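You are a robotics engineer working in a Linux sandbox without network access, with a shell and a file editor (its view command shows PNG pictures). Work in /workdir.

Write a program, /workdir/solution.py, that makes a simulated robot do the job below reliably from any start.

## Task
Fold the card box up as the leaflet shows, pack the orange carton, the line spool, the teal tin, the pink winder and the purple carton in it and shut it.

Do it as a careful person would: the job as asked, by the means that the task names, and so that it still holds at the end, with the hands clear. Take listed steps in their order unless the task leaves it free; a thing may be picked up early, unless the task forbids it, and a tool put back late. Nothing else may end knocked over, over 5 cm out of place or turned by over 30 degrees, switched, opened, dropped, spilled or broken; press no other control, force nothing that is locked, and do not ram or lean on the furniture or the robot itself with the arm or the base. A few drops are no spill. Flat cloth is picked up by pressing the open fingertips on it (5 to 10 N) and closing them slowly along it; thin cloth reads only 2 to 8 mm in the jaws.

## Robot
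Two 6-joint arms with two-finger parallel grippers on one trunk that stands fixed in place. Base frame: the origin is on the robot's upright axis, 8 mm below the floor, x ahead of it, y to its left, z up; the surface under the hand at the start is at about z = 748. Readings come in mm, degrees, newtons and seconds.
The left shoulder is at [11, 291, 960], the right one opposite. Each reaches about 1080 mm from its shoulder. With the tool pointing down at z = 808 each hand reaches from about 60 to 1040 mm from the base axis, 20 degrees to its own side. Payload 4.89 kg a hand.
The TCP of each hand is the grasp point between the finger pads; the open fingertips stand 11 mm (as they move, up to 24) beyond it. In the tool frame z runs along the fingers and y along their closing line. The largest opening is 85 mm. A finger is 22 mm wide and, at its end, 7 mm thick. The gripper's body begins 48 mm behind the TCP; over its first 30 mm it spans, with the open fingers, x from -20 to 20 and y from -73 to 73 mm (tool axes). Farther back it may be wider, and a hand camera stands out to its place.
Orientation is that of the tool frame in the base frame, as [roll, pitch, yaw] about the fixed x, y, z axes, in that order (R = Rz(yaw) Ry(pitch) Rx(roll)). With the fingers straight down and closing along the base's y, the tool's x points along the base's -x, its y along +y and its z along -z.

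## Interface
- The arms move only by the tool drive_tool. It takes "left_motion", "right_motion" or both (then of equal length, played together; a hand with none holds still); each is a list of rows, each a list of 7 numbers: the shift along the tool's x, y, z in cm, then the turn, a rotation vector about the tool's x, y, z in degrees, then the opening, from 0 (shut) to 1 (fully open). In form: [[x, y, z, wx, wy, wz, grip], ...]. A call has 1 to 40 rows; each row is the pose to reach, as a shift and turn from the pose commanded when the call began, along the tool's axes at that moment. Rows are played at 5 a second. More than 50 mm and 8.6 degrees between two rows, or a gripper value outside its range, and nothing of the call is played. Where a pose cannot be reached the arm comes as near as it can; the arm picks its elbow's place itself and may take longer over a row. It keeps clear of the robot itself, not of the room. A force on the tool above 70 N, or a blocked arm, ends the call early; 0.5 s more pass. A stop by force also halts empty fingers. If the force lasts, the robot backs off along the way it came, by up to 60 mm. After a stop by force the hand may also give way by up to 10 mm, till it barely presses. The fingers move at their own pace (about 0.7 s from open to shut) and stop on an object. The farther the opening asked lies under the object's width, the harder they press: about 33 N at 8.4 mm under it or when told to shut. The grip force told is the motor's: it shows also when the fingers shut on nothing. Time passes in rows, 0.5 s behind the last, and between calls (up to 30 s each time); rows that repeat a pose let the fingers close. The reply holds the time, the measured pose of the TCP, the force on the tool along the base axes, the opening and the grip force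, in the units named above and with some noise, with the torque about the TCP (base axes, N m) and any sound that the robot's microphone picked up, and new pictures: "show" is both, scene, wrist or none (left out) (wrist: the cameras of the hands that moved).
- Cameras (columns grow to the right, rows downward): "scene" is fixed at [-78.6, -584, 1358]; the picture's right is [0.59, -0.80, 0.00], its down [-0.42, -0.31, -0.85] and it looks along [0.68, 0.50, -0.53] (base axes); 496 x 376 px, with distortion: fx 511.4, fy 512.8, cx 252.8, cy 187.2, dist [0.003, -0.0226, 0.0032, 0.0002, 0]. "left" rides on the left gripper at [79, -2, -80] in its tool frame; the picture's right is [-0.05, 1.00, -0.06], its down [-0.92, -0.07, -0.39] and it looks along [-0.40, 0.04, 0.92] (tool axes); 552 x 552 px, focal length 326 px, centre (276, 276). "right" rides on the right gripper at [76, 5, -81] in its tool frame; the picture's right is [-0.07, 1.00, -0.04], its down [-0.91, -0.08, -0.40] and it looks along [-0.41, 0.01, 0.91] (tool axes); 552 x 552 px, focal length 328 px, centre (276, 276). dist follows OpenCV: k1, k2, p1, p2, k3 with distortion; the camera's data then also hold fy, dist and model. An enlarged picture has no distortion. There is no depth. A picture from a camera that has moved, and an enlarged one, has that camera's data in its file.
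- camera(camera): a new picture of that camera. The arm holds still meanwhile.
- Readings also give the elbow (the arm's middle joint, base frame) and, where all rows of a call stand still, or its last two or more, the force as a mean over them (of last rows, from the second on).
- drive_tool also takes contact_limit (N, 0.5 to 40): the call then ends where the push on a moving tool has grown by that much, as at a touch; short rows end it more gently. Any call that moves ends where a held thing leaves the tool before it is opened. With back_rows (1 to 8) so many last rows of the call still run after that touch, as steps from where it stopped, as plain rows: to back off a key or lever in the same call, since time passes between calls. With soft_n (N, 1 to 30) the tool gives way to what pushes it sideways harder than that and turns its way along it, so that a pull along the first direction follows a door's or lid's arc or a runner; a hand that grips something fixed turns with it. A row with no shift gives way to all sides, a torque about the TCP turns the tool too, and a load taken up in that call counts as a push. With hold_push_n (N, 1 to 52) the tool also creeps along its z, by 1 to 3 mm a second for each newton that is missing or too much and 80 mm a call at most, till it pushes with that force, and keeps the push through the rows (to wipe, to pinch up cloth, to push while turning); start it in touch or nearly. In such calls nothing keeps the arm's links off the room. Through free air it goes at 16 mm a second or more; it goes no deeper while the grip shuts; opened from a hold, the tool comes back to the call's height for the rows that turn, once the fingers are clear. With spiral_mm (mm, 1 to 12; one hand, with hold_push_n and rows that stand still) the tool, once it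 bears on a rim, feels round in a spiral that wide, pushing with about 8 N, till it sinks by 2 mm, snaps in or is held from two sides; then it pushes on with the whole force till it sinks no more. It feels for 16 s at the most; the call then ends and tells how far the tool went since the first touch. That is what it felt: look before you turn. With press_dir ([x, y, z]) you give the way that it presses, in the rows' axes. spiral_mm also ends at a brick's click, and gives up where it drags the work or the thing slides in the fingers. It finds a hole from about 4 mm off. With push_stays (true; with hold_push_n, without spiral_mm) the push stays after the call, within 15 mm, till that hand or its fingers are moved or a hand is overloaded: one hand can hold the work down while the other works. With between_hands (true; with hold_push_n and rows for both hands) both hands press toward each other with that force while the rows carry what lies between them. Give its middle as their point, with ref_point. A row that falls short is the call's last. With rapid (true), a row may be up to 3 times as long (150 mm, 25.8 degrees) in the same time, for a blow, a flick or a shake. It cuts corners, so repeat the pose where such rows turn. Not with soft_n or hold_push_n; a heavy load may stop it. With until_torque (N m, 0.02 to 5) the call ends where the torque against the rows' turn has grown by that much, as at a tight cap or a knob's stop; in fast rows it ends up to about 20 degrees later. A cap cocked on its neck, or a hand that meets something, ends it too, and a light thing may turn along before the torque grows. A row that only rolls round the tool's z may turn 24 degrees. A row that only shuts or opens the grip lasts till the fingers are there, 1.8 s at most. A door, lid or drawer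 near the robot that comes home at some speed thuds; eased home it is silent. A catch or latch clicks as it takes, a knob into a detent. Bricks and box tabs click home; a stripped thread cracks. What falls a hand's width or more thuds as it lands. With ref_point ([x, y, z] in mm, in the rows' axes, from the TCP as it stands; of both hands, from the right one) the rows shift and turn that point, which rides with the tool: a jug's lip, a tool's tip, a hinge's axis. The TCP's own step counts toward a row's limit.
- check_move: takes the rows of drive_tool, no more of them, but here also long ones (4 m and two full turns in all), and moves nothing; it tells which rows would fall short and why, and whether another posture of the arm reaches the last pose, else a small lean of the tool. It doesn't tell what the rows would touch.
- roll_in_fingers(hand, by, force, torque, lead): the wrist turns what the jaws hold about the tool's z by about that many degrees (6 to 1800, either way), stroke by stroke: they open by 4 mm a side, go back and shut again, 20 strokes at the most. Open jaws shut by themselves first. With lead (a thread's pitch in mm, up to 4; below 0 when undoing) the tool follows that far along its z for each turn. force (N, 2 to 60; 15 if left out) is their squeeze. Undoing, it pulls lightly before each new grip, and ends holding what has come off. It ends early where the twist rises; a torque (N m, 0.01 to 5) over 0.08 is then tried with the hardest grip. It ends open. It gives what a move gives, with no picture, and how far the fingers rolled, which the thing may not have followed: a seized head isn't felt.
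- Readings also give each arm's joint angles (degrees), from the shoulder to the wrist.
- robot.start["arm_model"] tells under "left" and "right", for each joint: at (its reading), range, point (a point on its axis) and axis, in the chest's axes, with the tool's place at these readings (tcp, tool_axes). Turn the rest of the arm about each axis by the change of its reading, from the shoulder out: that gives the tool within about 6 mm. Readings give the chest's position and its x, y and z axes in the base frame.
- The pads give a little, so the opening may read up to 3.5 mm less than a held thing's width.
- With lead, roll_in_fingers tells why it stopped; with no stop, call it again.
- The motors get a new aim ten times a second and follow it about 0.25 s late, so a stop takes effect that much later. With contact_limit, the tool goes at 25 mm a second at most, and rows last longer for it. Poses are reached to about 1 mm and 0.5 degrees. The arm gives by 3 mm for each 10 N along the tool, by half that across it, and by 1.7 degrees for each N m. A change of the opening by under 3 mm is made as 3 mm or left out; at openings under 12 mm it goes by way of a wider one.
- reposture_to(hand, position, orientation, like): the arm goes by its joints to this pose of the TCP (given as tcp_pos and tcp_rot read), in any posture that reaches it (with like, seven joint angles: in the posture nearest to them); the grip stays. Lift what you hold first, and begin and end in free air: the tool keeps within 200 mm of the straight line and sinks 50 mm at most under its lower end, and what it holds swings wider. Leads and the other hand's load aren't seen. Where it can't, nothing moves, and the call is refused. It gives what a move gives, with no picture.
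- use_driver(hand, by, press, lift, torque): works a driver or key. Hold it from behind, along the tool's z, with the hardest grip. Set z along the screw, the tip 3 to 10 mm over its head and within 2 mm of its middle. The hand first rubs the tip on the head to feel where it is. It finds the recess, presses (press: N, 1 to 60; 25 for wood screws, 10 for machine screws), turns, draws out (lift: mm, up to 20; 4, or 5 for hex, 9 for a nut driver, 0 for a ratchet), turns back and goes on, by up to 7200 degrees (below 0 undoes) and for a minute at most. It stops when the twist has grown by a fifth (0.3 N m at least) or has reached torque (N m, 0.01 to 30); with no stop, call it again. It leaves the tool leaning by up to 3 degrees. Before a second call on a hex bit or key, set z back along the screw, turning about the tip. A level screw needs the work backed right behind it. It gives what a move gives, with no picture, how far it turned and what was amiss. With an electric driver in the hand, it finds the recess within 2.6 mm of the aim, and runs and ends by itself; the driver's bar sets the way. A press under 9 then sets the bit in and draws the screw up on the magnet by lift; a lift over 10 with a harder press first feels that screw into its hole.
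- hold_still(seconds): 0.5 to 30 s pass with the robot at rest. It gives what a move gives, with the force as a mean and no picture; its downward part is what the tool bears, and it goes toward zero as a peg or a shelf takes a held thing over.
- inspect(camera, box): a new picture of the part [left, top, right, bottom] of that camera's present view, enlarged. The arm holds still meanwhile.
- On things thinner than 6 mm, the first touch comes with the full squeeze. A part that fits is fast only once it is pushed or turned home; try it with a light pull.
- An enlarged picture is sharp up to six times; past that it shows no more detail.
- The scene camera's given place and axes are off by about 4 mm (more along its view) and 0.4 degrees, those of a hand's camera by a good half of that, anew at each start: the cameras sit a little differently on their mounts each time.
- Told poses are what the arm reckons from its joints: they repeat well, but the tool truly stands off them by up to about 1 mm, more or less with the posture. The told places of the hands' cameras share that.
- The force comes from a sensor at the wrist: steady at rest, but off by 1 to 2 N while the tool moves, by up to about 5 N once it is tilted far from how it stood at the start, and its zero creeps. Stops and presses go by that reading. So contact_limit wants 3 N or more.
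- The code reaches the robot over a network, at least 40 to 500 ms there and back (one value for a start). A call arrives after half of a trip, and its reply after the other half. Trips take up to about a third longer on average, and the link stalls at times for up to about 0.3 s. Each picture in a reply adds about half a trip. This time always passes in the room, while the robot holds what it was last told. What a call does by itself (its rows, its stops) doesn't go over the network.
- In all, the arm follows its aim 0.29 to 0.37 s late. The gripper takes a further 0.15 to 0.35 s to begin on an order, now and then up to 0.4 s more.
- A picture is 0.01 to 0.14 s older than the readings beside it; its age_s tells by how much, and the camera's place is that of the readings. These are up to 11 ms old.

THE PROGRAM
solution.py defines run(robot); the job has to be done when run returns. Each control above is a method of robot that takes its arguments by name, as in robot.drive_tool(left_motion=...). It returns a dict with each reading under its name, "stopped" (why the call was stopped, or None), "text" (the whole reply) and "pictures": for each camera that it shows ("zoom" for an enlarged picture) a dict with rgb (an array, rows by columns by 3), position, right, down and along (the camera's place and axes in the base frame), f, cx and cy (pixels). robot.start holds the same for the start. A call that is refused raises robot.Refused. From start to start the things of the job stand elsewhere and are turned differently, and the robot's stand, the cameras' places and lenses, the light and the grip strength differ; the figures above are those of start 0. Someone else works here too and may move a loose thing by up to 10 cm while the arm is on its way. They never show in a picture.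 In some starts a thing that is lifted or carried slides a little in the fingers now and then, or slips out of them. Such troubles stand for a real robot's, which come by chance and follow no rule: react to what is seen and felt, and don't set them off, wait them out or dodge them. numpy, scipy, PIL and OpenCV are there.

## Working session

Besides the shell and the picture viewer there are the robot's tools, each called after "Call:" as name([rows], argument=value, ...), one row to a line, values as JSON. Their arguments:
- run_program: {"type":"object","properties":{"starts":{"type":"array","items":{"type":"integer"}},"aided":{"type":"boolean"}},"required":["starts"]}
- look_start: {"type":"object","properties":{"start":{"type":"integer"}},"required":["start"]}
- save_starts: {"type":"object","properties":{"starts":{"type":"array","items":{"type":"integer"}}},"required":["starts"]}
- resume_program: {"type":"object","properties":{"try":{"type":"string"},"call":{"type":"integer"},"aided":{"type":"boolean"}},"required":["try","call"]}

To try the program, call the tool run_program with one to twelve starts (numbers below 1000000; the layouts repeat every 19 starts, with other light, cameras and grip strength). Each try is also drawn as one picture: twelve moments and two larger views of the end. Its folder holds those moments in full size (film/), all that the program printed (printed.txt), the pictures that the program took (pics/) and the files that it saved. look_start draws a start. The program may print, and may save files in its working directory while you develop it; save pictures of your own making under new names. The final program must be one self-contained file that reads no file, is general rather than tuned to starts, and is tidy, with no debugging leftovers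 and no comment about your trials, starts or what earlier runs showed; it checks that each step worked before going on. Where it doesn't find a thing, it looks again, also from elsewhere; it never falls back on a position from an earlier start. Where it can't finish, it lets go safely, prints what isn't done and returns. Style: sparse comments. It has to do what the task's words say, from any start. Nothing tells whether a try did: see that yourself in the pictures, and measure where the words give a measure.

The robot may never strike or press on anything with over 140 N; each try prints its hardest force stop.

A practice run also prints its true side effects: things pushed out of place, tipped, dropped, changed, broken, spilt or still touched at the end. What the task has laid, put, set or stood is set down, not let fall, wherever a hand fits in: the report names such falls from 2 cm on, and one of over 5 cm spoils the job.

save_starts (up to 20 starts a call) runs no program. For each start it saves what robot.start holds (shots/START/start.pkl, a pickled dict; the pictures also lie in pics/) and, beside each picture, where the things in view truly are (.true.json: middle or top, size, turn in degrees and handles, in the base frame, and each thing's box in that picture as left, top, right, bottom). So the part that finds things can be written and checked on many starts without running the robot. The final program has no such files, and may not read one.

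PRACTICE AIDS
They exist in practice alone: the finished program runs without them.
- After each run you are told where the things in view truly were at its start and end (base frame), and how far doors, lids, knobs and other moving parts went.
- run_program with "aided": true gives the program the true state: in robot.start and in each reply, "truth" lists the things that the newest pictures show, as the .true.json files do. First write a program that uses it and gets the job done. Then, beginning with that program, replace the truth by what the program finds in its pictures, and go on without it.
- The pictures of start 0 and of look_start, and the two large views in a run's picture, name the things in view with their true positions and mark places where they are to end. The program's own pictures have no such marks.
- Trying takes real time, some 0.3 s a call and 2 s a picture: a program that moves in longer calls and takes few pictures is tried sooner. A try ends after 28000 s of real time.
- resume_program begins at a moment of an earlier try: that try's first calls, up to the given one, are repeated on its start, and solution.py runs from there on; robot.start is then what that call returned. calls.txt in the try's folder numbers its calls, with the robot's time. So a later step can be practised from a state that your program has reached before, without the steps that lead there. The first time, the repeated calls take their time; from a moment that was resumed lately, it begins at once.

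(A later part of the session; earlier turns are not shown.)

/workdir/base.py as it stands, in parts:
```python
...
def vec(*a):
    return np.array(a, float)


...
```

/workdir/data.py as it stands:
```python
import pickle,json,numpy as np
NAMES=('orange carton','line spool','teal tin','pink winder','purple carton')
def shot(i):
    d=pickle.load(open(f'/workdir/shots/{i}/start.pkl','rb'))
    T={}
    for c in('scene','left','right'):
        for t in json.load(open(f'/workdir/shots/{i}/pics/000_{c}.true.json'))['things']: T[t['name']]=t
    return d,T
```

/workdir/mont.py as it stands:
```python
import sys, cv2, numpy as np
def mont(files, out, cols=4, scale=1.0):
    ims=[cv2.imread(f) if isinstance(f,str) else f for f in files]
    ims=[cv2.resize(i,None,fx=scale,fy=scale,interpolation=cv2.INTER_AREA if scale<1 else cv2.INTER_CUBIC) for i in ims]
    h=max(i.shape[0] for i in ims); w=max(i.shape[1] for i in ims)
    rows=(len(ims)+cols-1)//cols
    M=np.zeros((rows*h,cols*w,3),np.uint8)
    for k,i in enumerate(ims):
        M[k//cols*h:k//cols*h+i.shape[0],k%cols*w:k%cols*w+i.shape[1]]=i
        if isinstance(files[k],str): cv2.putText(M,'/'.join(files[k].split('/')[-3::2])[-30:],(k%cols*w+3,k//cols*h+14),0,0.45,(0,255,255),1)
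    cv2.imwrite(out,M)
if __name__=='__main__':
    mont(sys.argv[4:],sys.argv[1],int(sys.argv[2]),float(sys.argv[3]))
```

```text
truly, at the start (base frame, mm): card box middle [577.0, -115.0, 742.0], turned -3.0 degrees; orange carton middle [764.0, 285.0, 752.0], turned 30.0 degrees; card box inside top [577.0, -113.0, 744.0], turned -3.0 degrees; line spool middle [430.0, 151.0, 750.0], turned 115.0 degrees; teal tin middle [782.0, -93.0, 751.0], turned 168.0 degrees; pink winder middle [626.0, -313.0, 750.0], turned -75.0 degrees; purple carton middle [769.0, -201.0, 751.0], turned -73.0 degrees; card box inner wall middle [571.0, -237.0, 742.0], turned to 0.0 degrees (shut 90.0, open 0.0); card box wall top middle [572.0, -215.0, 742.0], turned to -0.0 degrees (shut 90.0, open 0.0); card box front wall middle [573.0, -193.0, 742.0], turned to -0.0 degrees (shut 90.0, open 0.0); card box left front ear middle [463.0, -189.0, 742.0], turned to 0.0 degrees (shut 90.0, open 0.0); card box right front ear middle [684.0, -199.0, 742.0], turned to 0.0 degrees (shut 90.0, open 0.0); card box lid flap middle [587.0, 105.0, 742.0], turned to 0.0 degrees (shut 90.0, open 0.0); card box left lid wing middle [483.0, 43.0, 742.0], turned to 0.0 degrees (shut 90.0, open 0.0); card box lid middle [584.0, 36.0, 742.0], turned to -0.0 degrees (shut 90.0, open 0.0); card box left side middle [466.0, -110.0, 742.0], turned to 0.0 degrees (shut 90.0, open 0.0)
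truly, at the end (base frame, mm): card box middle [577.0, -115.0, 742.0], turned -3.0 degrees; orange carton middle [764.0, 285.0, 752.0], turned 30.0 degrees; card box inside top [577.0, -113.0, 744.0], turned -3.0 degrees; line spool middle [430.0, 151.0, 750.0], turned 115.0 degrees; teal tin middle [782.0, -93.0, 751.0], turned 168.0 degrees; pink winder middle [626.0, -313.0, 750.0], turned -75.0 degrees; purple carton middle [769.0, -201.0, 751.0], turned -73.0 degrees; card box lid flap middle [587.0, 105.0, 742.0], turned to -0.0 degrees (shut 90.0, open 0.0); card box inner wall middle [571.0, -237.0, 742.0], turned to -0.0 degrees (shut 90.0, open 0.0); card box wall top middle [572.0, -215.0, 742.0], turned to -0.0 degrees (shut 90.0, open 0.0); card box front wall middle [573.0, -193.0, 742.0], turned to -0.0 degrees (shut 90.0, open 0.0); card box left front ear middle [463.0, -189.0, 742.0], turned to -0.0 degrees (shut 90.0, open 0.0); card box left lid wing middle [483.0, 43.0, 742.0], turned to 0.0 degrees (shut 90.0, open 0.0); card box lid middle [584.0, 36.0, 742.0], turned to -0.0 degrees (shut 90.0, open 0.0); card box right front ear middle [684.0, -199.0, 742.0], turned to -0.0 degrees (shut 90.0, open 0.0); card box right lid wing middle [685.0, 34.0, 742.0], turned to 0.0 degrees (shut 90.0, open 0.0)
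truly, parts that move: card box inner wall turns from 90 (shut) to 0 (open) degrees: 0 at the start, 0 to 0 on the way, -0 at the end; card box wall top turns from 90 (shut) to 0 (open) degrees: -0 at the start, -0 to -0 on the way, -0 at the end; card box front wall turns from 90 (shut) to 0 (open) degrees: -0 at the start, -0 to -0 on the way, -0 at the end; card box left front ear turns from 90 (shut) to 0 (open) degrees: 0 at the start, 0 to 0 on the way, -0 at the end; card box right front ear turns from 90 (shut) to 0 (open) degrees: 0 at the start, 0 to 0 on the way, -0 at the end; card box lid flap turns from 90 (shut) to 0 (open) degrees: 0 at the start, 0 to 0 on the way, -0 at the end; card box left lid wing turns from 90 (shut) to 0 (open) degrees: 0 at the start, 0 to 0 on the way, 0 at the end; card box lid turns from 90 (shut) to 0 (open) degrees: -0 at the start, -0 to -0 on the way, -0 at the end

start 4: the program ran to its end; ended at 50 s after 17 calls; force stops 0; side effects: none; picture: runs/034_start4/film.png
truly, at the start (base frame, mm): card box middle [663.0, -20.0, 748.0], turned -116.0 degrees; orange carton middle [604.0, 192.0, 757.0], turned 63.0 degrees; card box inside top [665.0, -20.0, 749.0], turned -116.0 degrees; line spool middle [732.0, -255.0, 755.0], turned -48.0 degrees; teal tin middle [531.0, -221.0, 756.0], turned -140.0 degrees; pink winder middle [621.0, -259.0, 757.0], turned 174.0 degrees; purple carton middle [792.0, 198.0, 756.0], turned 42.0 degrees; card box left front ear middle [640.0, 114.0, 748.0], turned to 0.0 degrees (shut 90.0, open 0.0); card box left side middle [712.0, 80.0, 748.0], turned to 0.0 degrees (shut 90.0, open 0.0); card box right side middle [615.0, -119.0, 748.0], turned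 to 0.0 degrees (shut 90.0, open 0.0); card box right back ear middle [685.0, -153.0, 748.0], turned to 0.0 degrees (shut 90.0, open 0.0); card box right front ear middle [544.0, -84.0, 748.0], turned to 0.0 degrees (shut 90.0, open 0.0); card box inner wall middle [553.0, 34.0, 748.0], turned to 0.0 degrees (shut 90.0, open 0.0); card box wall top middle [573.0, 24.0, 748.0], turned to -0.0 degrees (shut 90.0, open 0.0); card box front wall middle [593.0, 15.0, 748.0], turned to -0.0 degrees (shut 90.0, open 0.0); card box left back ear middle [781.0, 46.0, 748.0], turned to 0.0 degrees (shut 90.0, open 0.0)
truly, at the end (base frame, mm): card box middle [663.0, -20.0, 748.0], turned -116.0 degrees; orange carton middle [604.0, 192.0, 757.0], turned 63.0 degrees; card box inside top [665.0, -20.0, 749.0], turned -116.0 degrees; line spool middle [732.0, -255.0, 755.0], turned -48.0 degrees; teal tin middle [531.0, -221.0, 756.0], turned -140.0 degrees; pink winder middle [621.0, -259.0, 757.0], turned 174.0 degrees; purple carton middle [792.0, 198.0, 756.0], turned 42.0 degrees; card box left front ear middle [640.0, 114.0, 748.0], turned to -0.0 degrees (shut 90.0, open 0.0); card box left side middle [712.0, 80.0, 748.0], turned to 0.0 degrees (shut 90.0, open 0.0); card box right back ear middle [685.0, -153.0, 748.0], turned to 0.0 degrees (shut 90.0, open 0.0); card box right lid wing middle [758.0, -177.0, 748.0], turned to 0.0 degrees (shut 90.0, open 0.0); card box right side middle [615.0, -119.0, 748.0], turned to 0.0 degrees (shut 90.0, open 0.0); card box left back ear middle [781.0, 46.0, 748.0], turned to 0.0 degrees (shut 90.0, open 0.0); card box inner wall middle [553.0, 34.0, 748.0], turned to 0.0 degrees (shut 90.0, open 0.0); card box wall top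 middle [573.0, 24.0, 748.0], turned to 0.0 degrees (shut 90.0, open 0.0); card box front wall middle [593.0, 15.0, 748.0], turned to -0.0 degrees (shut 90.0, open 0.0)
truly, parts that move: card box left front ear turns from 90 (shut) to 0 (open) degrees: 0 at the start, 0 to 0 on the way, -0 at the end; card box left side turns from 90 (shut) to 0 (open) degrees: 0 at the start, 0 to 0 on the way, 0 at the end; card box right side turns from 90 (shut) to 0 (open) degrees: 0 at the start, 0 to 0 on the way, 0 at the end; card box right back ear turns from 90 (shut) to 0 (open) degrees: 0 at the start, 0 to 0 on the way, 0 at the end; card box right front ear turns from 90 (shut) to 0 (open) degrees: 0 at the start, 0 to 0 on the way, -0 at the end; card box inner wall turns from 90 (shut) to 0 (open) degrees: 0 at the start, 0 to 0 on the way, 0 at the end; card box wall top turns from 90 (shut) to 0 (open) degrees: -0 at the start, -0 to -0 on the way, 0 at the end; card box front wall turns from 90 (shut) to 0 (open) degrees: -0 at the start, -0 to -0 on the way, -0 at the end

start 5: the program ran to its end; ended at 51 s after 17 calls; force stops 0; side effects: none; picture: runs/034_start5/film.png
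truly, at the start (base frame, mm): card box middle [687.0, -49.0, 732.0], turned -75.0 degrees; orange carton middle [507.0, -216.0, 741.0], turned -52.0 degrees; card box inside top [689.0, -49.0, 733.0], turned -75.0 degrees; line spool middle [610.0, -377.0, 740.0], turned 57.0 degrees; teal tin middle [593.0, -284.0, 740.0], turned 132.0 degrees; pink winder middle [693.0, 177.0, 739.0], turned -156.0 degrees; purple carton middle [900.0, 110.0, 740.0], turned -117.0 degrees; card box left front ear middle [582.0, 37.0, 732.0], turned to 0.0 degrees (shut 90.0, open 0.0); card box left side middle [658.0, 58.0, 732.0], turned to 0.0 degrees (shut 90.0, open 0.0); card box left back ear middle [733.0, 78.0, 732.0], turned to 0.0 degrees (shut 90.0, open 0.0); card box wall top middle [590.0, -75.0, 732.0], turned to -0.0 degrees (shut 90.0, open 0.0); card box front wall middle [612.0, -70.0, 732.0], turned to -0.0 degrees (shut 90.0, open 0.0); card box inner wall middle [569.0, -81.0, 732.0], turned to 0.0 degrees (shut 90.0, open 0.0); card box right front ear middle [640.0, -176.0, 732.0], turned to 0.0 degrees (shut 90.0, open 0.0); card box back wall middle [763.0, -28.0, 732.0], turned to -0.0 degrees (shut 90.0, open 0.0); card box left lid wing middle [809.0, 89.0, 732.0], turned to 0.0 degrees (shut 90.0, open 0.0)
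truly, at the end (base frame, mm): card box middle [687.0, -49.0, 732.0], turned -75.0 degrees; orange carton middle [507.0, -216.0, 741.0], turned -52.0 degrees; card box inside top [689.0, -49.0, 733.0], turned -75.0 degrees; line spool middle [610.0, -377.0, 740.0], turned 57.0 degrees; teal tin middle [593.0, -284.0, 740.0], turned 132.0 degrees; pink winder middle [693.0, 177.0, 739.0], turned -156.0 degrees; purple carton middle [900.0, 110.0, 740.0], turned -117.0 degrees; card box right front ear middle [640.0, -176.0, 732.0], turned to -0.0 degrees (shut 90.0, open 0.0); card box right side middle [717.0, -156.0, 732.0], turned to 0.0 degrees (shut 90.0, open 0.0); card box left back ear middle [733.0, 78.0, 732.0], turned to 0.0 degrees (shut 90.0, open 0.0); card box left side middle [658.0, 58.0, 732.0], turned to 0.0 degrees (shut 90.0, open 0.0); card box left lid wing middle [809.0, 89.0, 732.0], turned to 0.0 degrees (shut 90.0, open 0.0); card box right back ear middle [791.0, -135.0, 732.0], turned to 0.0 degrees (shut 90.0, open 0.0); card box left front ear middle [582.0, 37.0, 732.0], turned to -0.0 degrees (shut 90.0, open 0.0); card box front wall middle [612.0, -70.0, 732.0], turned to -0.0 degrees (shut 90.0, open 0.0); card box wall top middle [590.0, -76.0, 732.0], turned to -0.0 degrees (shut 90.0, open 0.0)
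truly, parts that move: card box left front ear turns from 90 (shut) to 0 (open) degrees: 0 at the start, 0 to 0 on the way, -0 at the end; card box left side turns from 90 (shut) to 0 (open) degrees: 0 at the start, 0 to 0 on the way, 0 at the end; card box left back ear turns from 90 (shut) to 0 (open) degrees: 0 at the start, 0 to 0 on the way, 0 at the end; card box wall top turns from 90 (shut) to 0 (open) degrees: -0 at the start, -0 to -0 on the way, -0 at the end; card box front wall turns from 90 (shut) to 0 (open) degrees: -0 at the start, -0 to -0 on the way, -0 at the end; card box inner wall turns from 90 (shut) to 0 (open) degrees: 0 at the start, 0 to 0 on the way, 0 at the end; card box right front ear turns from 90 (shut) to 0 (open) degrees: 0 at the start, 0 to 0 on the way, -0 at the end; card box back wall turns from 90 (shut) to 0 (open) degrees: -0 at the start, -0 to -0 on the way, 0 at the end

start 6: the program ran to its end; ended at 44 s after 17 calls; force stops 0; side effects: none; picture: runs/034_start6/film.png
truly, at the start (base frame, mm): card box middle [381.0, 2.0, 746.0], turned -87.0 degrees; orange carton middle [667.0, -98.0, 756.0], turned 48.0 degrees; card box inside top [383.0, 2.0, 748.0], turned -87.0 degrees; line spool middle [554.0, 270.0, 754.0], turned 32.0 degrees; teal tin middle [629.0, -186.0, 755.0], turned -124.0 degrees; pink winder middle [387.0, -260.0, 755.0], turned -25.0 degrees; purple carton middle [322.0, -229.0, 756.0], turned -61.0 degrees; card box left lid wing middle [529.0, 111.0, 746.0], turned to 0.0 degrees (shut 90.0, open 0.0); card box lid middle [532.0, 10.0, 746.0], turned to -0.0 degrees (shut 90.0, open 0.0); card box lid flap middle [601.0, 14.0, 746.0], turned to 0.0 degrees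 (shut 90.0, open 0.0); card box left back ear middle [452.0, 117.0, 746.0], turned to 0.0 degrees (shut 90.0, open 0.0); card box back wall middle [459.0, 6.0, 746.0], turned to -0.0 degrees (shut 90.0, open 0.0); card box left side middle [375.0, 113.0, 746.0], turned to 0.0 degrees (shut 90.0, open 0.0); card box right lid wing middle [540.0, -90.0, 746.0], turned to 0.0 degrees (shut 90.0, open 0.0); card box right back ear middle [464.0, -104.0, 746.0], turned to 0.0 degrees (shut 90.0, open 0.0); card box leaflet middle [840.0, -18.0, 878.0], turned -85.0 degrees
truly, at the end (base frame, mm): card box middle [381.0, 2.0, 747.0], turned -87.0 degrees; orange carton middle [667.0, -98.0, 756.0], turned 48.0 degrees; card box inside top [383.0, 2.0, 748.0], turned -87.0 degrees; line spool middle [554.0, 270.0, 754.0], turned 32.0 degrees; pink winder middle [387.0, -260.0, 755.0], turned -25.0 degrees; purple carton middle [322.0, -229.0, 756.0], turned -61.0 degrees; card box right side middle [387.0, -108.0, 747.0], turned to 0.0 degrees (shut 90.0, open 0.0); card box left side middle [375.0, 113.0, 747.0], turned to 0.0 degrees (shut 90.0, open 0.0); card box right front ear middle [308.0, -112.0, 746.0], turned to -0.0 degrees (shut 90.0, open 0.0); card box left back ear middle [452.0, 117.0, 747.0], turned to 0.0 degrees (shut 90.0, open 0.0); card box right back ear middle [464.0, -104.0, 747.0], turned to 0.0 degrees (shut 90.0, open 0.0); card box left front ear middle [296.0, 108.0, 746.0], turned to -0.0 degrees (shut 90.0, open 0.0); card box left lid wing middle [529.0, 111.0, 747.0], turned to 0.0 degrees (shut 90.0, open 0.0); card box right lid wing middle [540.0, -90.0, 747.0], turned to 0.0 degrees (shut 90.0, open 0.0); card box front wall middle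 [303.0, -2.0, 746.0], turned to -0.0 degrees (shut 90.0, open 0.0); card box wall top middle [280.0, -3.0, 746.0], turned to -0.0 degrees (shut 90.0, open 0.0)
truly, parts that move: card box left lid wing turns from 90 (shut) to 0 (open) degrees: 0 at the start, 0 to 0 on the way, 0 at the end; card box lid turns from 90 (shut) to 0 (open) degrees: -0 at the start, -0 to -0 on the way, -0 at the end; card box lid flap turns from 90 (shut) to 0 (open) degrees: 0 at the start, 0 to 0 on the way, -0 at the end; card box left back ear turns from 90 (shut) to 0 (open) degrees: 0 at the start, 0 to 0 on the way, 0 at the end; card box back wall turns from 90 (shut) to 0 (open) degrees: -0 at the start, -0 to -0 on the way, 0 at the end; card box left side turns from 90 (shut) to 0 (open) degrees: 0 at the start, 0 to 0 on the way, 0 at the end; card box right lid wing turns from 90 (shut) to 0 (open) degrees: 0 at the start, 0 to 0 on the way, 0 at the end; card box right back ear turns from 90 (shut) to 0 (open) degrees: 0 at the start, 0 to 0 on the way, 0 at the end

start 7: the program ran to its end; ended at 49 s after 17 calls; force stops 0; side effects: none; picture: runs/034_start7/film.png
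truly, at the start (base frame, mm): card box middle [790.0, 29.0, 738.0], turned -63.0 degrees; orange carton middle [685.0, -252.0, 746.0], turned -99.0 degrees; card box inside top [792.0, 30.0, 739.0], turned -63.0 degrees; line spool middle [748.0, -161.0, 745.0], turned -39.0 degrees; teal tin middle [717.0, 291.0, 746.0], turned -31.0 degrees; pink winder middle [854.0, 273.0, 746.0], turned -115.0 degrees; purple carton middle [850.0, -132.0, 747.0], turned 174.0 degrees; card box right front ear middle [770.0, -105.0, 738.0], turned to 0.0 degrees (shut 90.0, open 0.0); card box inner wall middle [681.0, -26.0, 738.0], turned to 0.0 degrees (shut 90.0, open 0.0); card box wall top middle [701.0, -17.0, 738.0], turned to -0.0 degrees (shut 90.0, open 0.0); card box front wall middle [720.0, -6.0, 738.0], turned to -0.0 degrees (shut 90.0, open 0.0); card box left side middle [740.0, 128.0, 738.0], turned to 0.0 degrees (shut 90.0, open 0.0); card box right side middle [840.0, -70.0, 738.0], turned to 0.0 degrees (shut 90.0, open 0.0); card box left front ear middle [670.0, 92.0, 738.0], turned to 0.0 degrees (shut 90.0, open 0.0); card box left back ear middle [810.0, 162.0, 738.0], turned to 0.0 degrees (shut 90.0, open 0.0); card box left lid wing middle [882.0, 188.0, 738.0], turned to 0.0 degrees (shut 90.0, open 0.0)
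truly, at the end (base frame, mm): card box middle [790.0, 29.0, 738.0], turned -63.0 degrees; orange carton middle [685.0, -252.0, 746.0], turned -99.0 degrees; card box inside top [792.0, 30.0, 739.0], turned -63.0 degrees; line spool middle [748.0, -161.0, 745.0], turned -39.0 degrees; teal tin middle [717.0, 291.0, 746.0], turned -31.0 degrees; pink winder middle [854.0, 273.0, 746.0], turned -115.0 degrees; purple carton middle [850.0, -132.0, 747.0], turned 174.0 degrees; card box right front ear middle [770.0, -105.0, 738.0], turned to -0.0 degrees (shut 90.0, open 0.0); card box left back ear middle [810.0, 162.0, 738.0], turned to 0.0 degrees (shut 90.0, open 0.0); card box left lid wing middle [882.0, 188.0, 738.0], turned to 0.0 degrees (shut 90.0, open 0.0); card box right side middle [840.0, -70.0, 738.0], turned to 0.0 degrees (shut 90.0, open 0.0); card box left side middle [740.0, 128.0, 738.0], turned to 0.0 degrees (shut 90.0, open 0.0); card box inner wall middle [681.0, -26.0, 738.0], turned to 0.0 degrees (shut 90.0, open 0.0); card box wall top middle [701.0, -17.0, 738.0], turned to 0.0 degrees (shut 90.0, open 0.0); card box right back ear middle [909.0, -35.0, 738.0], turned to 0.0 degrees (shut 90.0, open 0.0); card box front wall middle [720.0, -6.0, 738.0], turned to -0.0 degrees (shut 90.0, open 0.0)
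truly, parts that move: card box right front ear turns from 90 (shut) to 0 (open) degrees: 0 at the start, 0 to 0 on the way, -0 at the end; card box inner wall turns from 90 (shut) to 0 (open) degrees: 0 at the start, 0 to 0 on the way, 0 at the end; card box wall top turns from 90 (shut) to 0 (open) degrees: -0 at the start, -0 to -0 on the way, 0 at the end; card box front wall turns from 90 (shut) to 0 (open) degrees: -0 at the start, -0 to -0 on the way, -0 at the end; card box left side turns from 90 (shut) to 0 (open) degrees: 0 at the start, 0 to 0 on the way, 0 at the end; card box right side turns from 90 (shut) to 0 (open) degrees: 0 at the start, 0 to 0 on the way, 0 at the end; card box left front ear turns from 90 (shut) to 0 (open) degrees: 0 at the start, 0 to 0 on the way, -0 at the end; card box left back ear turns from 90 (shut) to 0 (open) degrees: 0 at the start, 0 to 0 on the way, 0 at the end

start 8: the program ran to its end; ended at 44 s after 17 calls; force stops 0; side effects: none; picture: runs/034_start8/film.png
truly, at the start (base frame, mm): card box middle [622.0, 53.0, 751.0], turned -74.0 degrees; orange carton middle [733.0, 290.0, 760.0], turned -93.0 degrees; card box inside top [624.0, 53.0, 753.0], turned -74.0 degrees; line spool middle [655.0, 252.0, 758.0], turned 112.0 degrees; teal tin middle [659.0, -215.0, 760.0], turned -138.0 degrees; pink winder middle [789.0, -164.0, 759.0], turned -94.0 degrees; purple carton middle [795.0, -263.0, 760.0], turned -27.0 degrees; card box left side middle [592.0, 159.0, 751.0], turned to 0.0 degrees (shut 90.0, open 0.0); card box left front ear middle [516.0, 137.0, 751.0], turned to 0.0 degrees (shut 90.0, open 0.0); card box left back ear middle [666.0, 180.0, 751.0], turned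 to 0.0 degrees (shut 90.0, open 0.0); card box right front ear middle [577.0, -75.0, 751.0], turned to 0.0 degrees (shut 90.0, open 0.0); card box left lid wing middle [742.0, 192.0, 751.0], turned to 0.0 degrees (shut 90.0, open 0.0); card box right side middle [653.0, -54.0, 751.0], turned to 0.0 degrees (shut 90.0, open 0.0); card box front wall middle [547.0, 31.0, 751.0], turned to -0.0 degrees (shut 90.0, open 0.0); card box back wall middle [698.0, 74.0, 751.0], turned to -0.0 degrees (shut 90.0, open 0.0); card box wall top middle [526.0, 25.0, 751.0], turned to -0.0 degrees (shut 90.0, open 0.0)
truly, at the end (base frame, mm): card box middle [622.0, 53.0, 751.0], turned -74.0 degrees; orange carton middle [733.0, 290.0, 760.0], turned -93.0 degrees; card box inside top [624.0, 53.0, 753.0], turned -74.0 degrees; line spool middle [655.0, 252.0, 758.0], turned 112.0 degrees; teal tin middle [659.0, -215.0, 760.0], turned -138.0 degrees; pink winder middle [789.0, -164.0, 759.0], turned -94.0 degrees; purple carton middle [795.0, -263.0, 760.0], turned -27.0 degrees; card box right front ear middle [577.0, -75.0, 751.0], turned to -0.0 degrees (shut 90.0, open 0.0); card box right side middle [653.0, -54.0, 751.0], turned to 0.0 degrees (shut 90.0, open 0.0); card box left back ear middle [666.0, 180.0, 751.0], turned to 0.0 degrees (shut 90.0, open 0.0); card box left side middle [592.0, 159.0, 751.0], turned to 0.0 degrees (shut 90.0, open 0.0); card box left lid wing middle [742.0, 192.0, 751.0], turned to -0.0 degrees (shut 90.0, open 0.0); card box right back ear middle [728.0, -32.0, 751.0], turned to 0.0 degrees (shut 90.0, open 0.0); card box left front ear middle [516.0, 137.0, 751.0], turned to -0.0 degrees (shut 90.0, open 0.0); card box front wall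 middle [547.0, 31.0, 751.0], turned to -0.0 degrees (shut 90.0, open 0.0); card box wall top middle [526.0, 25.0, 751.0], turned to -0.0 degrees (shut 90.0, open 0.0)
truly, parts that move: card box left side turns from 90 (shut) to 0 (open) degrees: 0 at the start, 0 to 0 on the way, 0 at the end; card box left front ear turns from 90 (shut) to 0 (open) degrees: 0 at the start, 0 to 0 on the way, -0 at the end; card box left back ear turns from 90 (shut) to 0 (open) degrees: 0 at the start, 0 to 0 on the way, 0 at the end; card box right front ear turns from 90 (shut) to 0 (open) degrees: 0 at the start, 0 to 0 on the way, -0 at the end; card box left lid wing turns from 90 (shut) to 0 (open) degrees: 0 at the start, 0 to 0 on the way, -0 at the end; card box right side turns from 90 (shut) to 0 (open) degrees: 0 at the start, 0 to 0 on the way, 0 at the end; card box front wall turns from 90 (shut) to 0 (open) degrees: -0 at the start, -0 to -0 on the way, -0 at the end; card box back wall turns from 90 (shut) to 0 (open) degrees: -0 at the start, -0 to -0 on the way, 0 at the end

start 9: the program ran to its end; ended at 55 s after 17 calls; force stops 0; side effects: none; picture: runs/034_start9/film.png
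truly, at the start (base frame, mm): card box middle [641.0, 112.0, 741.0], turned -79.0 degrees; orange carton middle [782.0, -135.0, 750.0], turned -21.0 degrees; card box inside top [643.0, 112.0, 743.0], turned -79.0 degrees; line spool middle [507.0, -118.0, 748.0], turned 89.0 degrees; teal tin middle [810.0, 322.0, 749.0], turned 115.0 degrees; pink winder middle [705.0, 383.0, 749.0], turned -22.0 degrees; purple carton middle [577.0, -259.0, 750.0], turned 164.0 degrees; card box right front ear middle [584.0, -11.0, 741.0], turned to 0.0 degrees (shut 90.0, open 0.0); card box left front ear middle [543.0, 205.0, 741.0], turned to 0.0 degrees (shut 90.0, open 0.0); card box right side middle [662.0, 3.0, 741.0], turned to 0.0 degrees (shut 90.0, open 0.0); card box left side middle [621.0, 220.0, 741.0], turned to 0.0 degrees (shut 90.0, open 0.0); card box left back ear middle [697.0, 235.0, 741.0], turned to 0.0 degrees (shut 90.0, open 0.0); card box right back ear middle [738.0, 18.0, 741.0], turned to 0.0 degrees (shut 90.0, open 0.0); card box front wall middle [565.0, 97.0, 741.0], turned to -0.0 degrees (shut 90.0, open 0.0); card box wall top middle [543.0, 93.0, 741.0], turned to -0.0 degrees (shut 90.0, open 0.0); card box inner wall middle [521.0, 89.0, 741.0], turned to 0.0 degrees (shut 90.0, open 0.0)
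truly, at the end (base frame, mm): card box middle [641.0, 112.0, 741.0], turned -79.0 degrees; orange carton middle [782.0, -135.0, 750.0], turned -21.0 degrees; card box inside top [643.0, 112.0, 743.0], turned -79.0 degrees; line spool middle [507.0, -118.0, 748.0], turned 89.0 degrees; teal tin middle [810.0, 322.0, 749.0], turned 115.0 degrees; pink winder middle [705.0, 383.0, 749.0], turned -22.0 degrees; purple carton middle [577.0, -259.0, 750.0], turned 164.0 degrees; card box right front ear middle [584.0, -11.0, 741.0], turned to -0.0 degrees (shut 90.0, open 0.0); card box right side middle [662.0, 3.0, 741.0], turned to 0.0 degrees (shut 90.0, open 0.0); card box left back ear middle [697.0, 235.0, 741.0], turned to 0.0 degrees (shut 90.0, open 0.0); card box left side middle [621.0, 220.0, 741.0], turned to 0.0 degrees (shut 90.0, open 0.0); card box right back ear middle [738.0, 18.0, 741.0], turned to 0.0 degrees (shut 90.0, open 0.0); card box left lid wing middle [774.0, 240.0, 741.0], turned to 0.0 degrees (shut 90.0, open 0.0); card box left front ear middle [543.0, 205.0, 741.0], turned to -0.0 degrees (shut 90.0, open 0.0); card box right lid wing middle [811.0, 42.0, 741.0], turned to 0.0 degrees (shut 90.0, open 0.0); card box front wall middle [565.0, 97.0, 741.0], turned to -0.0 degrees (shut 90.0, open 0.0)
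truly, parts that move: card box right front ear turns from 90 (shut) to 0 (open) degrees: 0 at the start, 0 to 0 on the way, -0 at the end; card box left front ear turns from 90 (shut) to 0 (open) degrees: 0 at the start, 0 to 0 on the way, -0 at the end; card box right side turns from 90 (shut) to 0 (open) degrees: 0 at the start, 0 to 0 on the way, 0 at the end; card box left side turns from 90 (shut) to 0 (open) degrees: 0 at the start, 0 to 0 on the way, 0 at the end; card box left back ear turns from 90 (shut) to 0 (open) degrees: 0 at the start, 0 to 0 on the way, 0 at the end; card box right back ear turns from 90 (shut) to 0 (open) degrees: 0 at the start, 0 to 0 on the way, 0 at the end; card box front wall turns from 90 (shut) to 0 (open) degrees: -0 at the start, -0 to -0 on the way, -0 at the end; card box wall top turns from 90 (shut) to 0 (open) degrees: -0 at the start, -0 to -0 on the way, -0 at the end

start 10: the program ran to its end; ended at 49 s after 17 calls; force stops 0; side effects: none; picture: runs/034_start10/film.png
truly, at the start (base frame, mm): card box middle [675.0, 30.0, 743.0], turned -151.0 degrees; orange carton middle [786.0, 167.0, 752.0], turned 104.0 degrees; card box inside top [676.0, 28.0, 745.0], turned -151.0 degrees; line spool middle [755.0, -281.0, 751.0], turned -111.0 degrees; teal tin middle [626.0, -282.0, 752.0], turned -177.0 degrees; pink winder middle [880.0, -315.0, 751.0], turned -137.0 degrees; purple carton middle [558.0, 209.0, 751.0], turned 170.0 degrees; card box inner wall middle [615.0, 137.0, 743.0], turned to 0.0 degrees (shut 90.0, open 0.0); card box wall top middle [626.0, 118.0, 743.0], turned to -0.0 degrees (shut 90.0, open 0.0); card box front wall middle [637.0, 98.0, 743.0],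 turned to -0.0 degrees (shut 90.0, open 0.0); card box right front ear middle [540.0, 45.0, 743.0], turned to 0.0 degrees (shut 90.0, open 0.0); card box right lid wing middle [662.0, -153.0, 743.0], turned to 0.0 degrees (shut 90.0, open 0.0); card box left front ear middle [733.0, 153.0, 743.0], turned to 0.0 degrees (shut 90.0, open 0.0); card box right side middle [579.0, -24.0, 743.0], turned to 0.0 degrees (shut 90.0, open 0.0); card box right back ear middle [617.0, -92.0, 743.0], turned to 0.0 degrees (shut 90.0, open 0.0); card box lid flap middle [783.0, -162.0, 743.0], turned to 0.0 degrees (shut 90.0, open 0.0)
truly, at the end (base frame, mm): card box middle [675.0, 30.0, 743.0], turned -151.0 degrees; orange carton middle [786.0, 167.0, 752.0], turned 104.0 degrees; card box inside top [676.0, 28.0, 745.0], turned -151.0 degrees; line spool middle [755.0, -281.0, 751.0], turned -111.0 degrees; teal tin middle [626.0, -282.0, 752.0], turned -177.0 degrees; pink winder middle [880.0, -315.0, 751.0], turned -137.0 degrees; purple carton middle [558.0, 209.0, 751.0], turned 170.0 degrees; card box inner wall middle [615.0, 137.0, 743.0], turned to 0.0 degrees (shut 90.0, open 0.0); card box right lid wing middle [662.0, -153.0, 743.0], turned to 0.0 degrees (shut 90.0, open 0.0); card box left front ear middle [733.0, 153.0, 743.0], turned to -0.0 degrees (shut 90.0, open 0.0); card box wall top middle [626.0, 118.0, 743.0], turned to -0.0 degrees (shut 90.0, open 0.0); card box front wall middle [637.0, 98.0, 743.0], turned to -0.0 degrees (shut 90.0, open 0.0); card box lid flap middle [783.0, -162.0, 743.0], turned to -0.0 degrees (shut 90.0, open 0.0); card box right back ear middle [617.0, -92.0, 743.0], turned to 0.0 degrees (shut 90.0, open 0.0); card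 box lid middle [749.0, -102.0, 743.0], turned to -0.0 degrees (shut 90.0, open 0.0); card box left side middle [772.0, 84.0, 743.0], turned to 0.0 degrees (shut 90.0, open 0.0)
truly, parts that move: card box inner wall turns from 90 (shut) to 0 (open) degrees: 0 at the start, 0 to 0 on the way, 0 at the end; card box wall top turns from 90 (shut) to 0 (open) degrees: -0 at the start, -0 to -0 on the way, -0 at the end; card box front wall turns from 90 (shut) to 0 (open) degrees: -0 at the start, -0 to -0 on the way, -0 at the end; card box right front ear turns from 90 (shut) to 0 (open) degrees: 0 at the start, 0 to 0 on the way, -0 at the end; card box right lid wing turns from 90 (shut) to 0 (open) degrees: 0 at the start, 0 to 0 on the way, 0 at the end; card box left front ear turns from 90 (shut) to 0 (open) degrees: 0 at the start, 0 to 0 on the way, -0 at the end; card box right side turns from 90 (shut) to 0 (open) degrees: 0 at the start, 0 to 0 on the way, 0 at the end; card box right back ear turns from 90 (shut) to 0 (open) degrees: 0 at the start, 0 to 0 on the way, 0 at the end

start 11: the program ran to its end; ended at 57 s after 17 calls; force stops 0; side effects: none; picture: runs/034_start11/film.png
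truly, at the start (base frame, mm): card box middle [584.0, -9.0, 738.0], turned 88.0 degrees; orange carton middle [690.0, 179.0, 746.0], turned 104.0 degrees; card box inside top [582.0, -9.0, 739.0], turned 88.0 degrees; line spool middle [523.0, -291.0, 746.0], turned 137.0 degrees; teal tin middle [416.0, 201.0, 747.0], turned 23.0 degrees; pink winder middle [650.0, -248.0, 745.0], turned 22.0 degrees; purple carton middle [463.0, -358.0, 746.0], turned 159.0 degrees; card box right back ear middle [510.0, 104.0, 738.0], turned to 0.0 degrees (shut 90.0, open 0.0); card box right side middle [588.0, 101.0, 738.0], turned to 0.0 degrees (shut 90.0, open 0.0); card box right lid wing middle [434.0, 97.0, 738.0], turned to 0.0 degrees (shut 90.0, open 0.0); card box right front ear middle [667.0, 98.0, 738.0], turned to 0.0 degrees (shut 90.0, open 0.0); card box back wall middle [506.0, -7.0, 738.0], turned to -0.0 degrees (shut 90.0, open 0.0); card box lid middle [433.0, -4.0, 738.0], turned to -0.0 degrees (shut 90.0, open 0.0); card box front wall middle [662.0, -12.0, 738.0], turned to -0.0 degrees (shut 90.0, open 0.0); card box wall top middle [684.0, -13.0, 738.0], turned to -0.0 degrees (shut 90.0, open 0.0); card box inner wall middle [706.0, -13.0, 738.0], turned to 0.0 degrees (shut 90.0, open 0.0)
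truly, at the end (base frame, mm): card box middle [584.0, -9.0, 738.0], turned 88.0 degrees; orange carton middle [690.0, 179.0, 746.0], turned 104.0 degrees; card box inside top [582.0, -9.0, 739.0], turned 88.0 degrees; line spool middle [523.0, -291.0, 746.0], turned 137.0 degrees; teal tin middle [416.0, 201.0, 747.0], turned 23.0 degrees; pink winder middle [650.0, -248.0, 745.0], turned 22.0 degrees; purple carton middle [463.0, -358.0, 746.0], turned 159.0 degrees; card box right back ear middle [510.0, 104.0, 738.0], turned to 0.0 degrees (shut 90.0, open 0.0); card box left back ear middle [503.0, -117.0, 738.0], turned to 0.0 degrees (shut 90.0, open 0.0); card box right lid wing middle [434.0, 97.0, 738.0], turned to 0.0 degrees (shut 90.0, open 0.0); card box left side middle [580.0, -120.0, 738.0], turned to 0.0 degrees (shut 90.0, open 0.0); card box left lid wing middle [427.0, -105.0, 738.0], turned to 0.0 degrees (shut 90.0, open 0.0); card box right side middle [588.0, 101.0, 738.0], turned to 0.0 degrees (shut 90.0, open 0.0); card box left front ear middle [659.0, -122.0, 738.0], turned to -0.0 degrees (shut 90.0, open 0.0); card box right front ear middle [667.0, 98.0, 738.0], turned to -0.0 degrees (shut 90.0, open 0.0); card box back wall middle [506.0, -7.0, 738.0], turned to 0.0 degrees (shut 90.0, open 0.0)
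truly, parts that move: card box right back ear turns from 90 (shut) to 0 (open) degrees: 0 at the start, 0 to 0 on the way, 0 at the end; card box right side turns from 90 (shut) to 0 (open) degrees: 0 at the start, 0 to 0 on the way, 0 at the end; card box right lid wing turns from 90 (shut) to 0 (open) degrees: 0 at the start, 0 to 0 on the way, 0 at the end; card box right front ear turns from 90 (shut) to 0 (open) degrees: 0 at the start, 0 to 0 on the way, -0 at the end; card box back wall turns from 90 (shut) to 0 (open) degrees: -0 at the start, -0 to -0 on the way, 0 at the end; card box lid turns from 90 (shut) to 0 (open) degrees: -0 at the start, -0 to -0 on the way, -0 at the end; card box front wall turns from 90 (shut) to 0 (open) degrees: -0 at the start, -0 to -0 on the way, -0 at the end; card box wall top turns from 90 (shut) to 0 (open) degrees: -0 at the start, -0 to -0 on the way, 0 at the end
```

```bash
cd /workdir; cat runs/034_start{0,1,5,7}/log.txt; cat >> data.py <<'E'
import glob
def survey(i):
    f=sorted(glob.glob(f'/workdir/runs/*_start{i}/data.pkl'))[-1]
    S=pickle.load(open(f,'rb')); T={}
    for tag,r in S:
        for t in r.get('truth',[]): T[t['name']]=t
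    return dict(S),T
E
python3 - <<'E'
from data import *
from mont import mont
ims=[]
for i in (0,1,7,11):
    S,T=survey(i)
    for tag in('survey','fore','aft'):
        for h in('left','right'): ims.append(S[tag]['pictures'][h]['rgb'][...,::-1].copy())
mont(ims,'v/a.png',6,.58)
E
```

```text
   !6 stopped in row 8 (left hand): touch
6 touch L tip[0.6,-0.3,2.7] F[-0.2,-0.1,1.5] w0 R tip[293.4,127.4,200.3] F[0.4,0.3,-0.4] w85
   !12 stopped in row 8 (right hand): touch
12 touch L tip[-251.2,-125.5,200.1] F[0.5,0.3,0.1] w85 R tip[-0.3,0.1,1.5] F[0.1,0.4,0.1] w0
   !6 stopped in row 8 (left hand): touch
6 touch L tip[-0.3,-0.0,2.5] F[0.9,-0.3,1.6] w0 R tip[-205.4,-178.4,199.5] F[0.5,0.6,0.2] w85
   !12 stopped in row 7 (right hand): touch
12 touch L tip[123.2,324.4,199.4] F[-0.2,-1.1,0.1] w85 R tip[0.0,0.6,2.9] F[0.1,0.1,1.1] w0
   !6 stopped in row 8 (left hand): touch
6 touch L tip[0.2,-0.2,2.7] F[0.3,-0.7,1.4] w0 R tip[277.0,-79.7,200.3] F[0.3,-0.1,0.8] w85
   !12 stopped in row 7 (right hand): touch
12 touch L tip[-302.9,75.4,198.6] F[0.2,-0.5,0.3] w85 R tip[0.1,-0.6,2.8] F[0.3,0.4,0.6] w0
   !6 stopped in row 7 (left hand): touch
6 touch L tip[0.4,0.1,4.5] F[-0.4,-0.2,1.8] w0 R tip[244.9,-134.5,200.2] F[0.2,-0.1,0.1] w85
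   !12 stopped in row 8 (right hand): touch
12 touch L tip[-290.2,137.4,199.8] F[0.4,-0.3,-0.1] w85 R tip[-0.1,-0.4,2.5] F[0.4,0.0,2.1] w0
```

View /workdir/v/a.png

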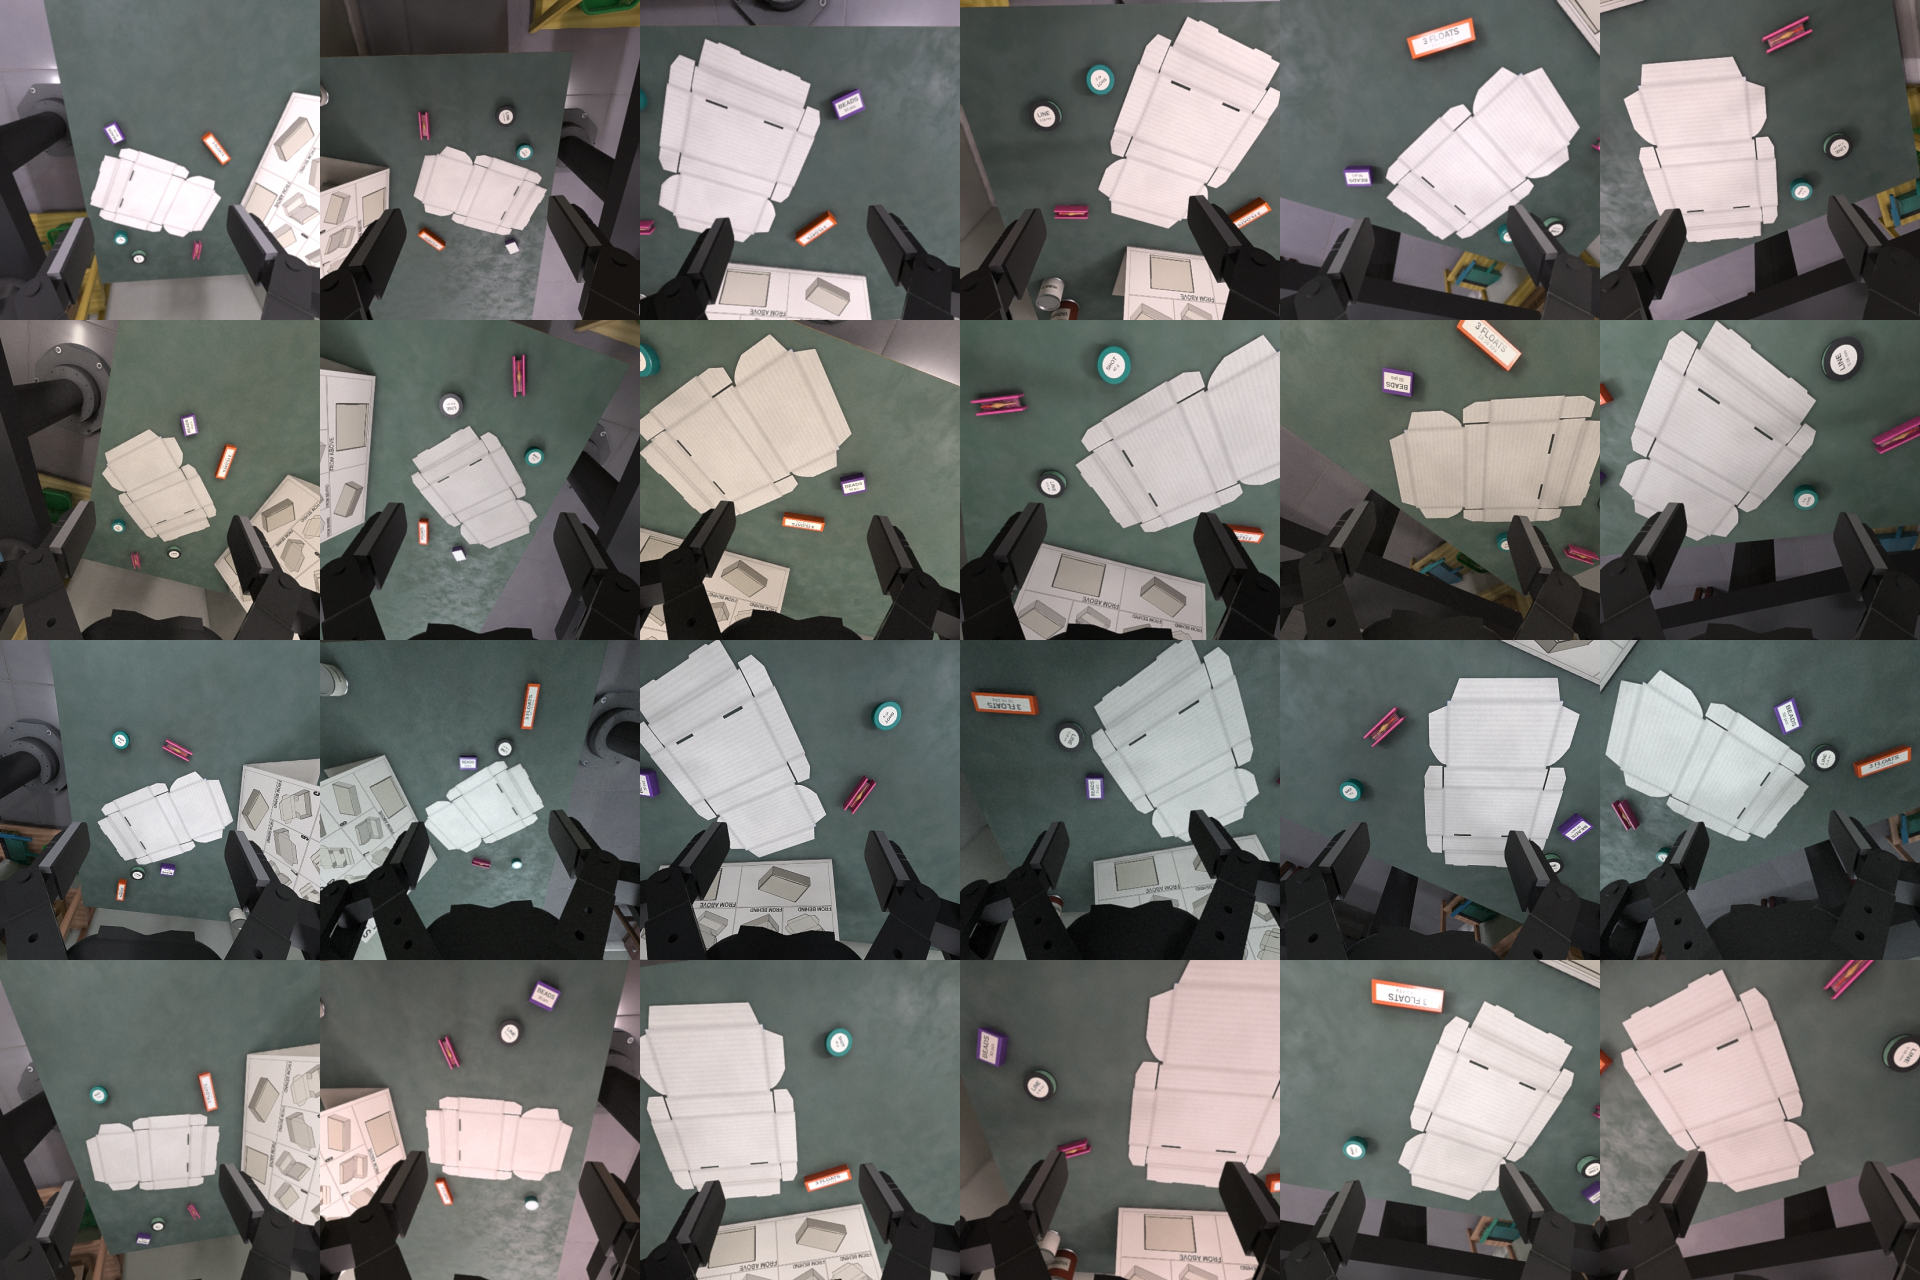

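```bash
cd /workdir && cat > see.py <<'E'

class View:
    """A picture with its camera; mount is a small shift and turn of the camera, in its own axes."""

    def __init__(self, picture, mount=np.zeros(6)):
        self.picture, self.rgb = picture, picture["rgb"]
        axes = np.array([picture[k] for k in ("right", "down", "along")], float)
        self.eye = np.array(picture["position"], float) + mount[:3] @ axes
        self.axes = Rot.from_rotvec(mount[3:], degrees=True).as_matrix() @ axes
        self.f, self.c = picture["f"], vec(picture["cx"], picture["cy"]) - 0.5

    def project(self, points):
        q = (points - self.eye) @ self.axes.T
        return self.c + self.f * q[..., :2] / np.maximum(q[..., 2:], 1e-3)

    def ground(self, pixels, z):
        q = (np.asarray(pixels, float) - self.c) / self.f
        ray = np.concatenate([q, np.ones_like(q[..., :1])], -1) @ self.axes
        return self.eye + ray * (z - self.eye[2]) / ray[..., 2:]

    def sample(self, image, points, outside=np.nan):
        uv = self.project(points).astype(np.float32)
        return cv2.remap(image, uv[..., 0], uv[..., 1], cv2.INTER_LINEAR, borderValue=[outside] * 3)
E
cat > t.py <<'E'
exec(open('/workdir/base.py').read()); exec(open('/workdir/see.py').read())
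from data import *
from mont import mont
E
python3 - <<'E'
from t import *
ims=[]
for n in NAMES:
  for i in range(12):
    if i in (2,8,10): continue
    S,T=survey(i)
    v=View(list(S[n]['pictures'].values())[0])
    u=v.project(vec(*T[n]['centre'])).astype(int)
    ims.append(v.rgb[u[1]-105:u[1]+105,u[0]-90:u[0]+90,::-1].copy())
mont(ims,'v/a.png',9,1.15)
E
```

```text
(no output)
```

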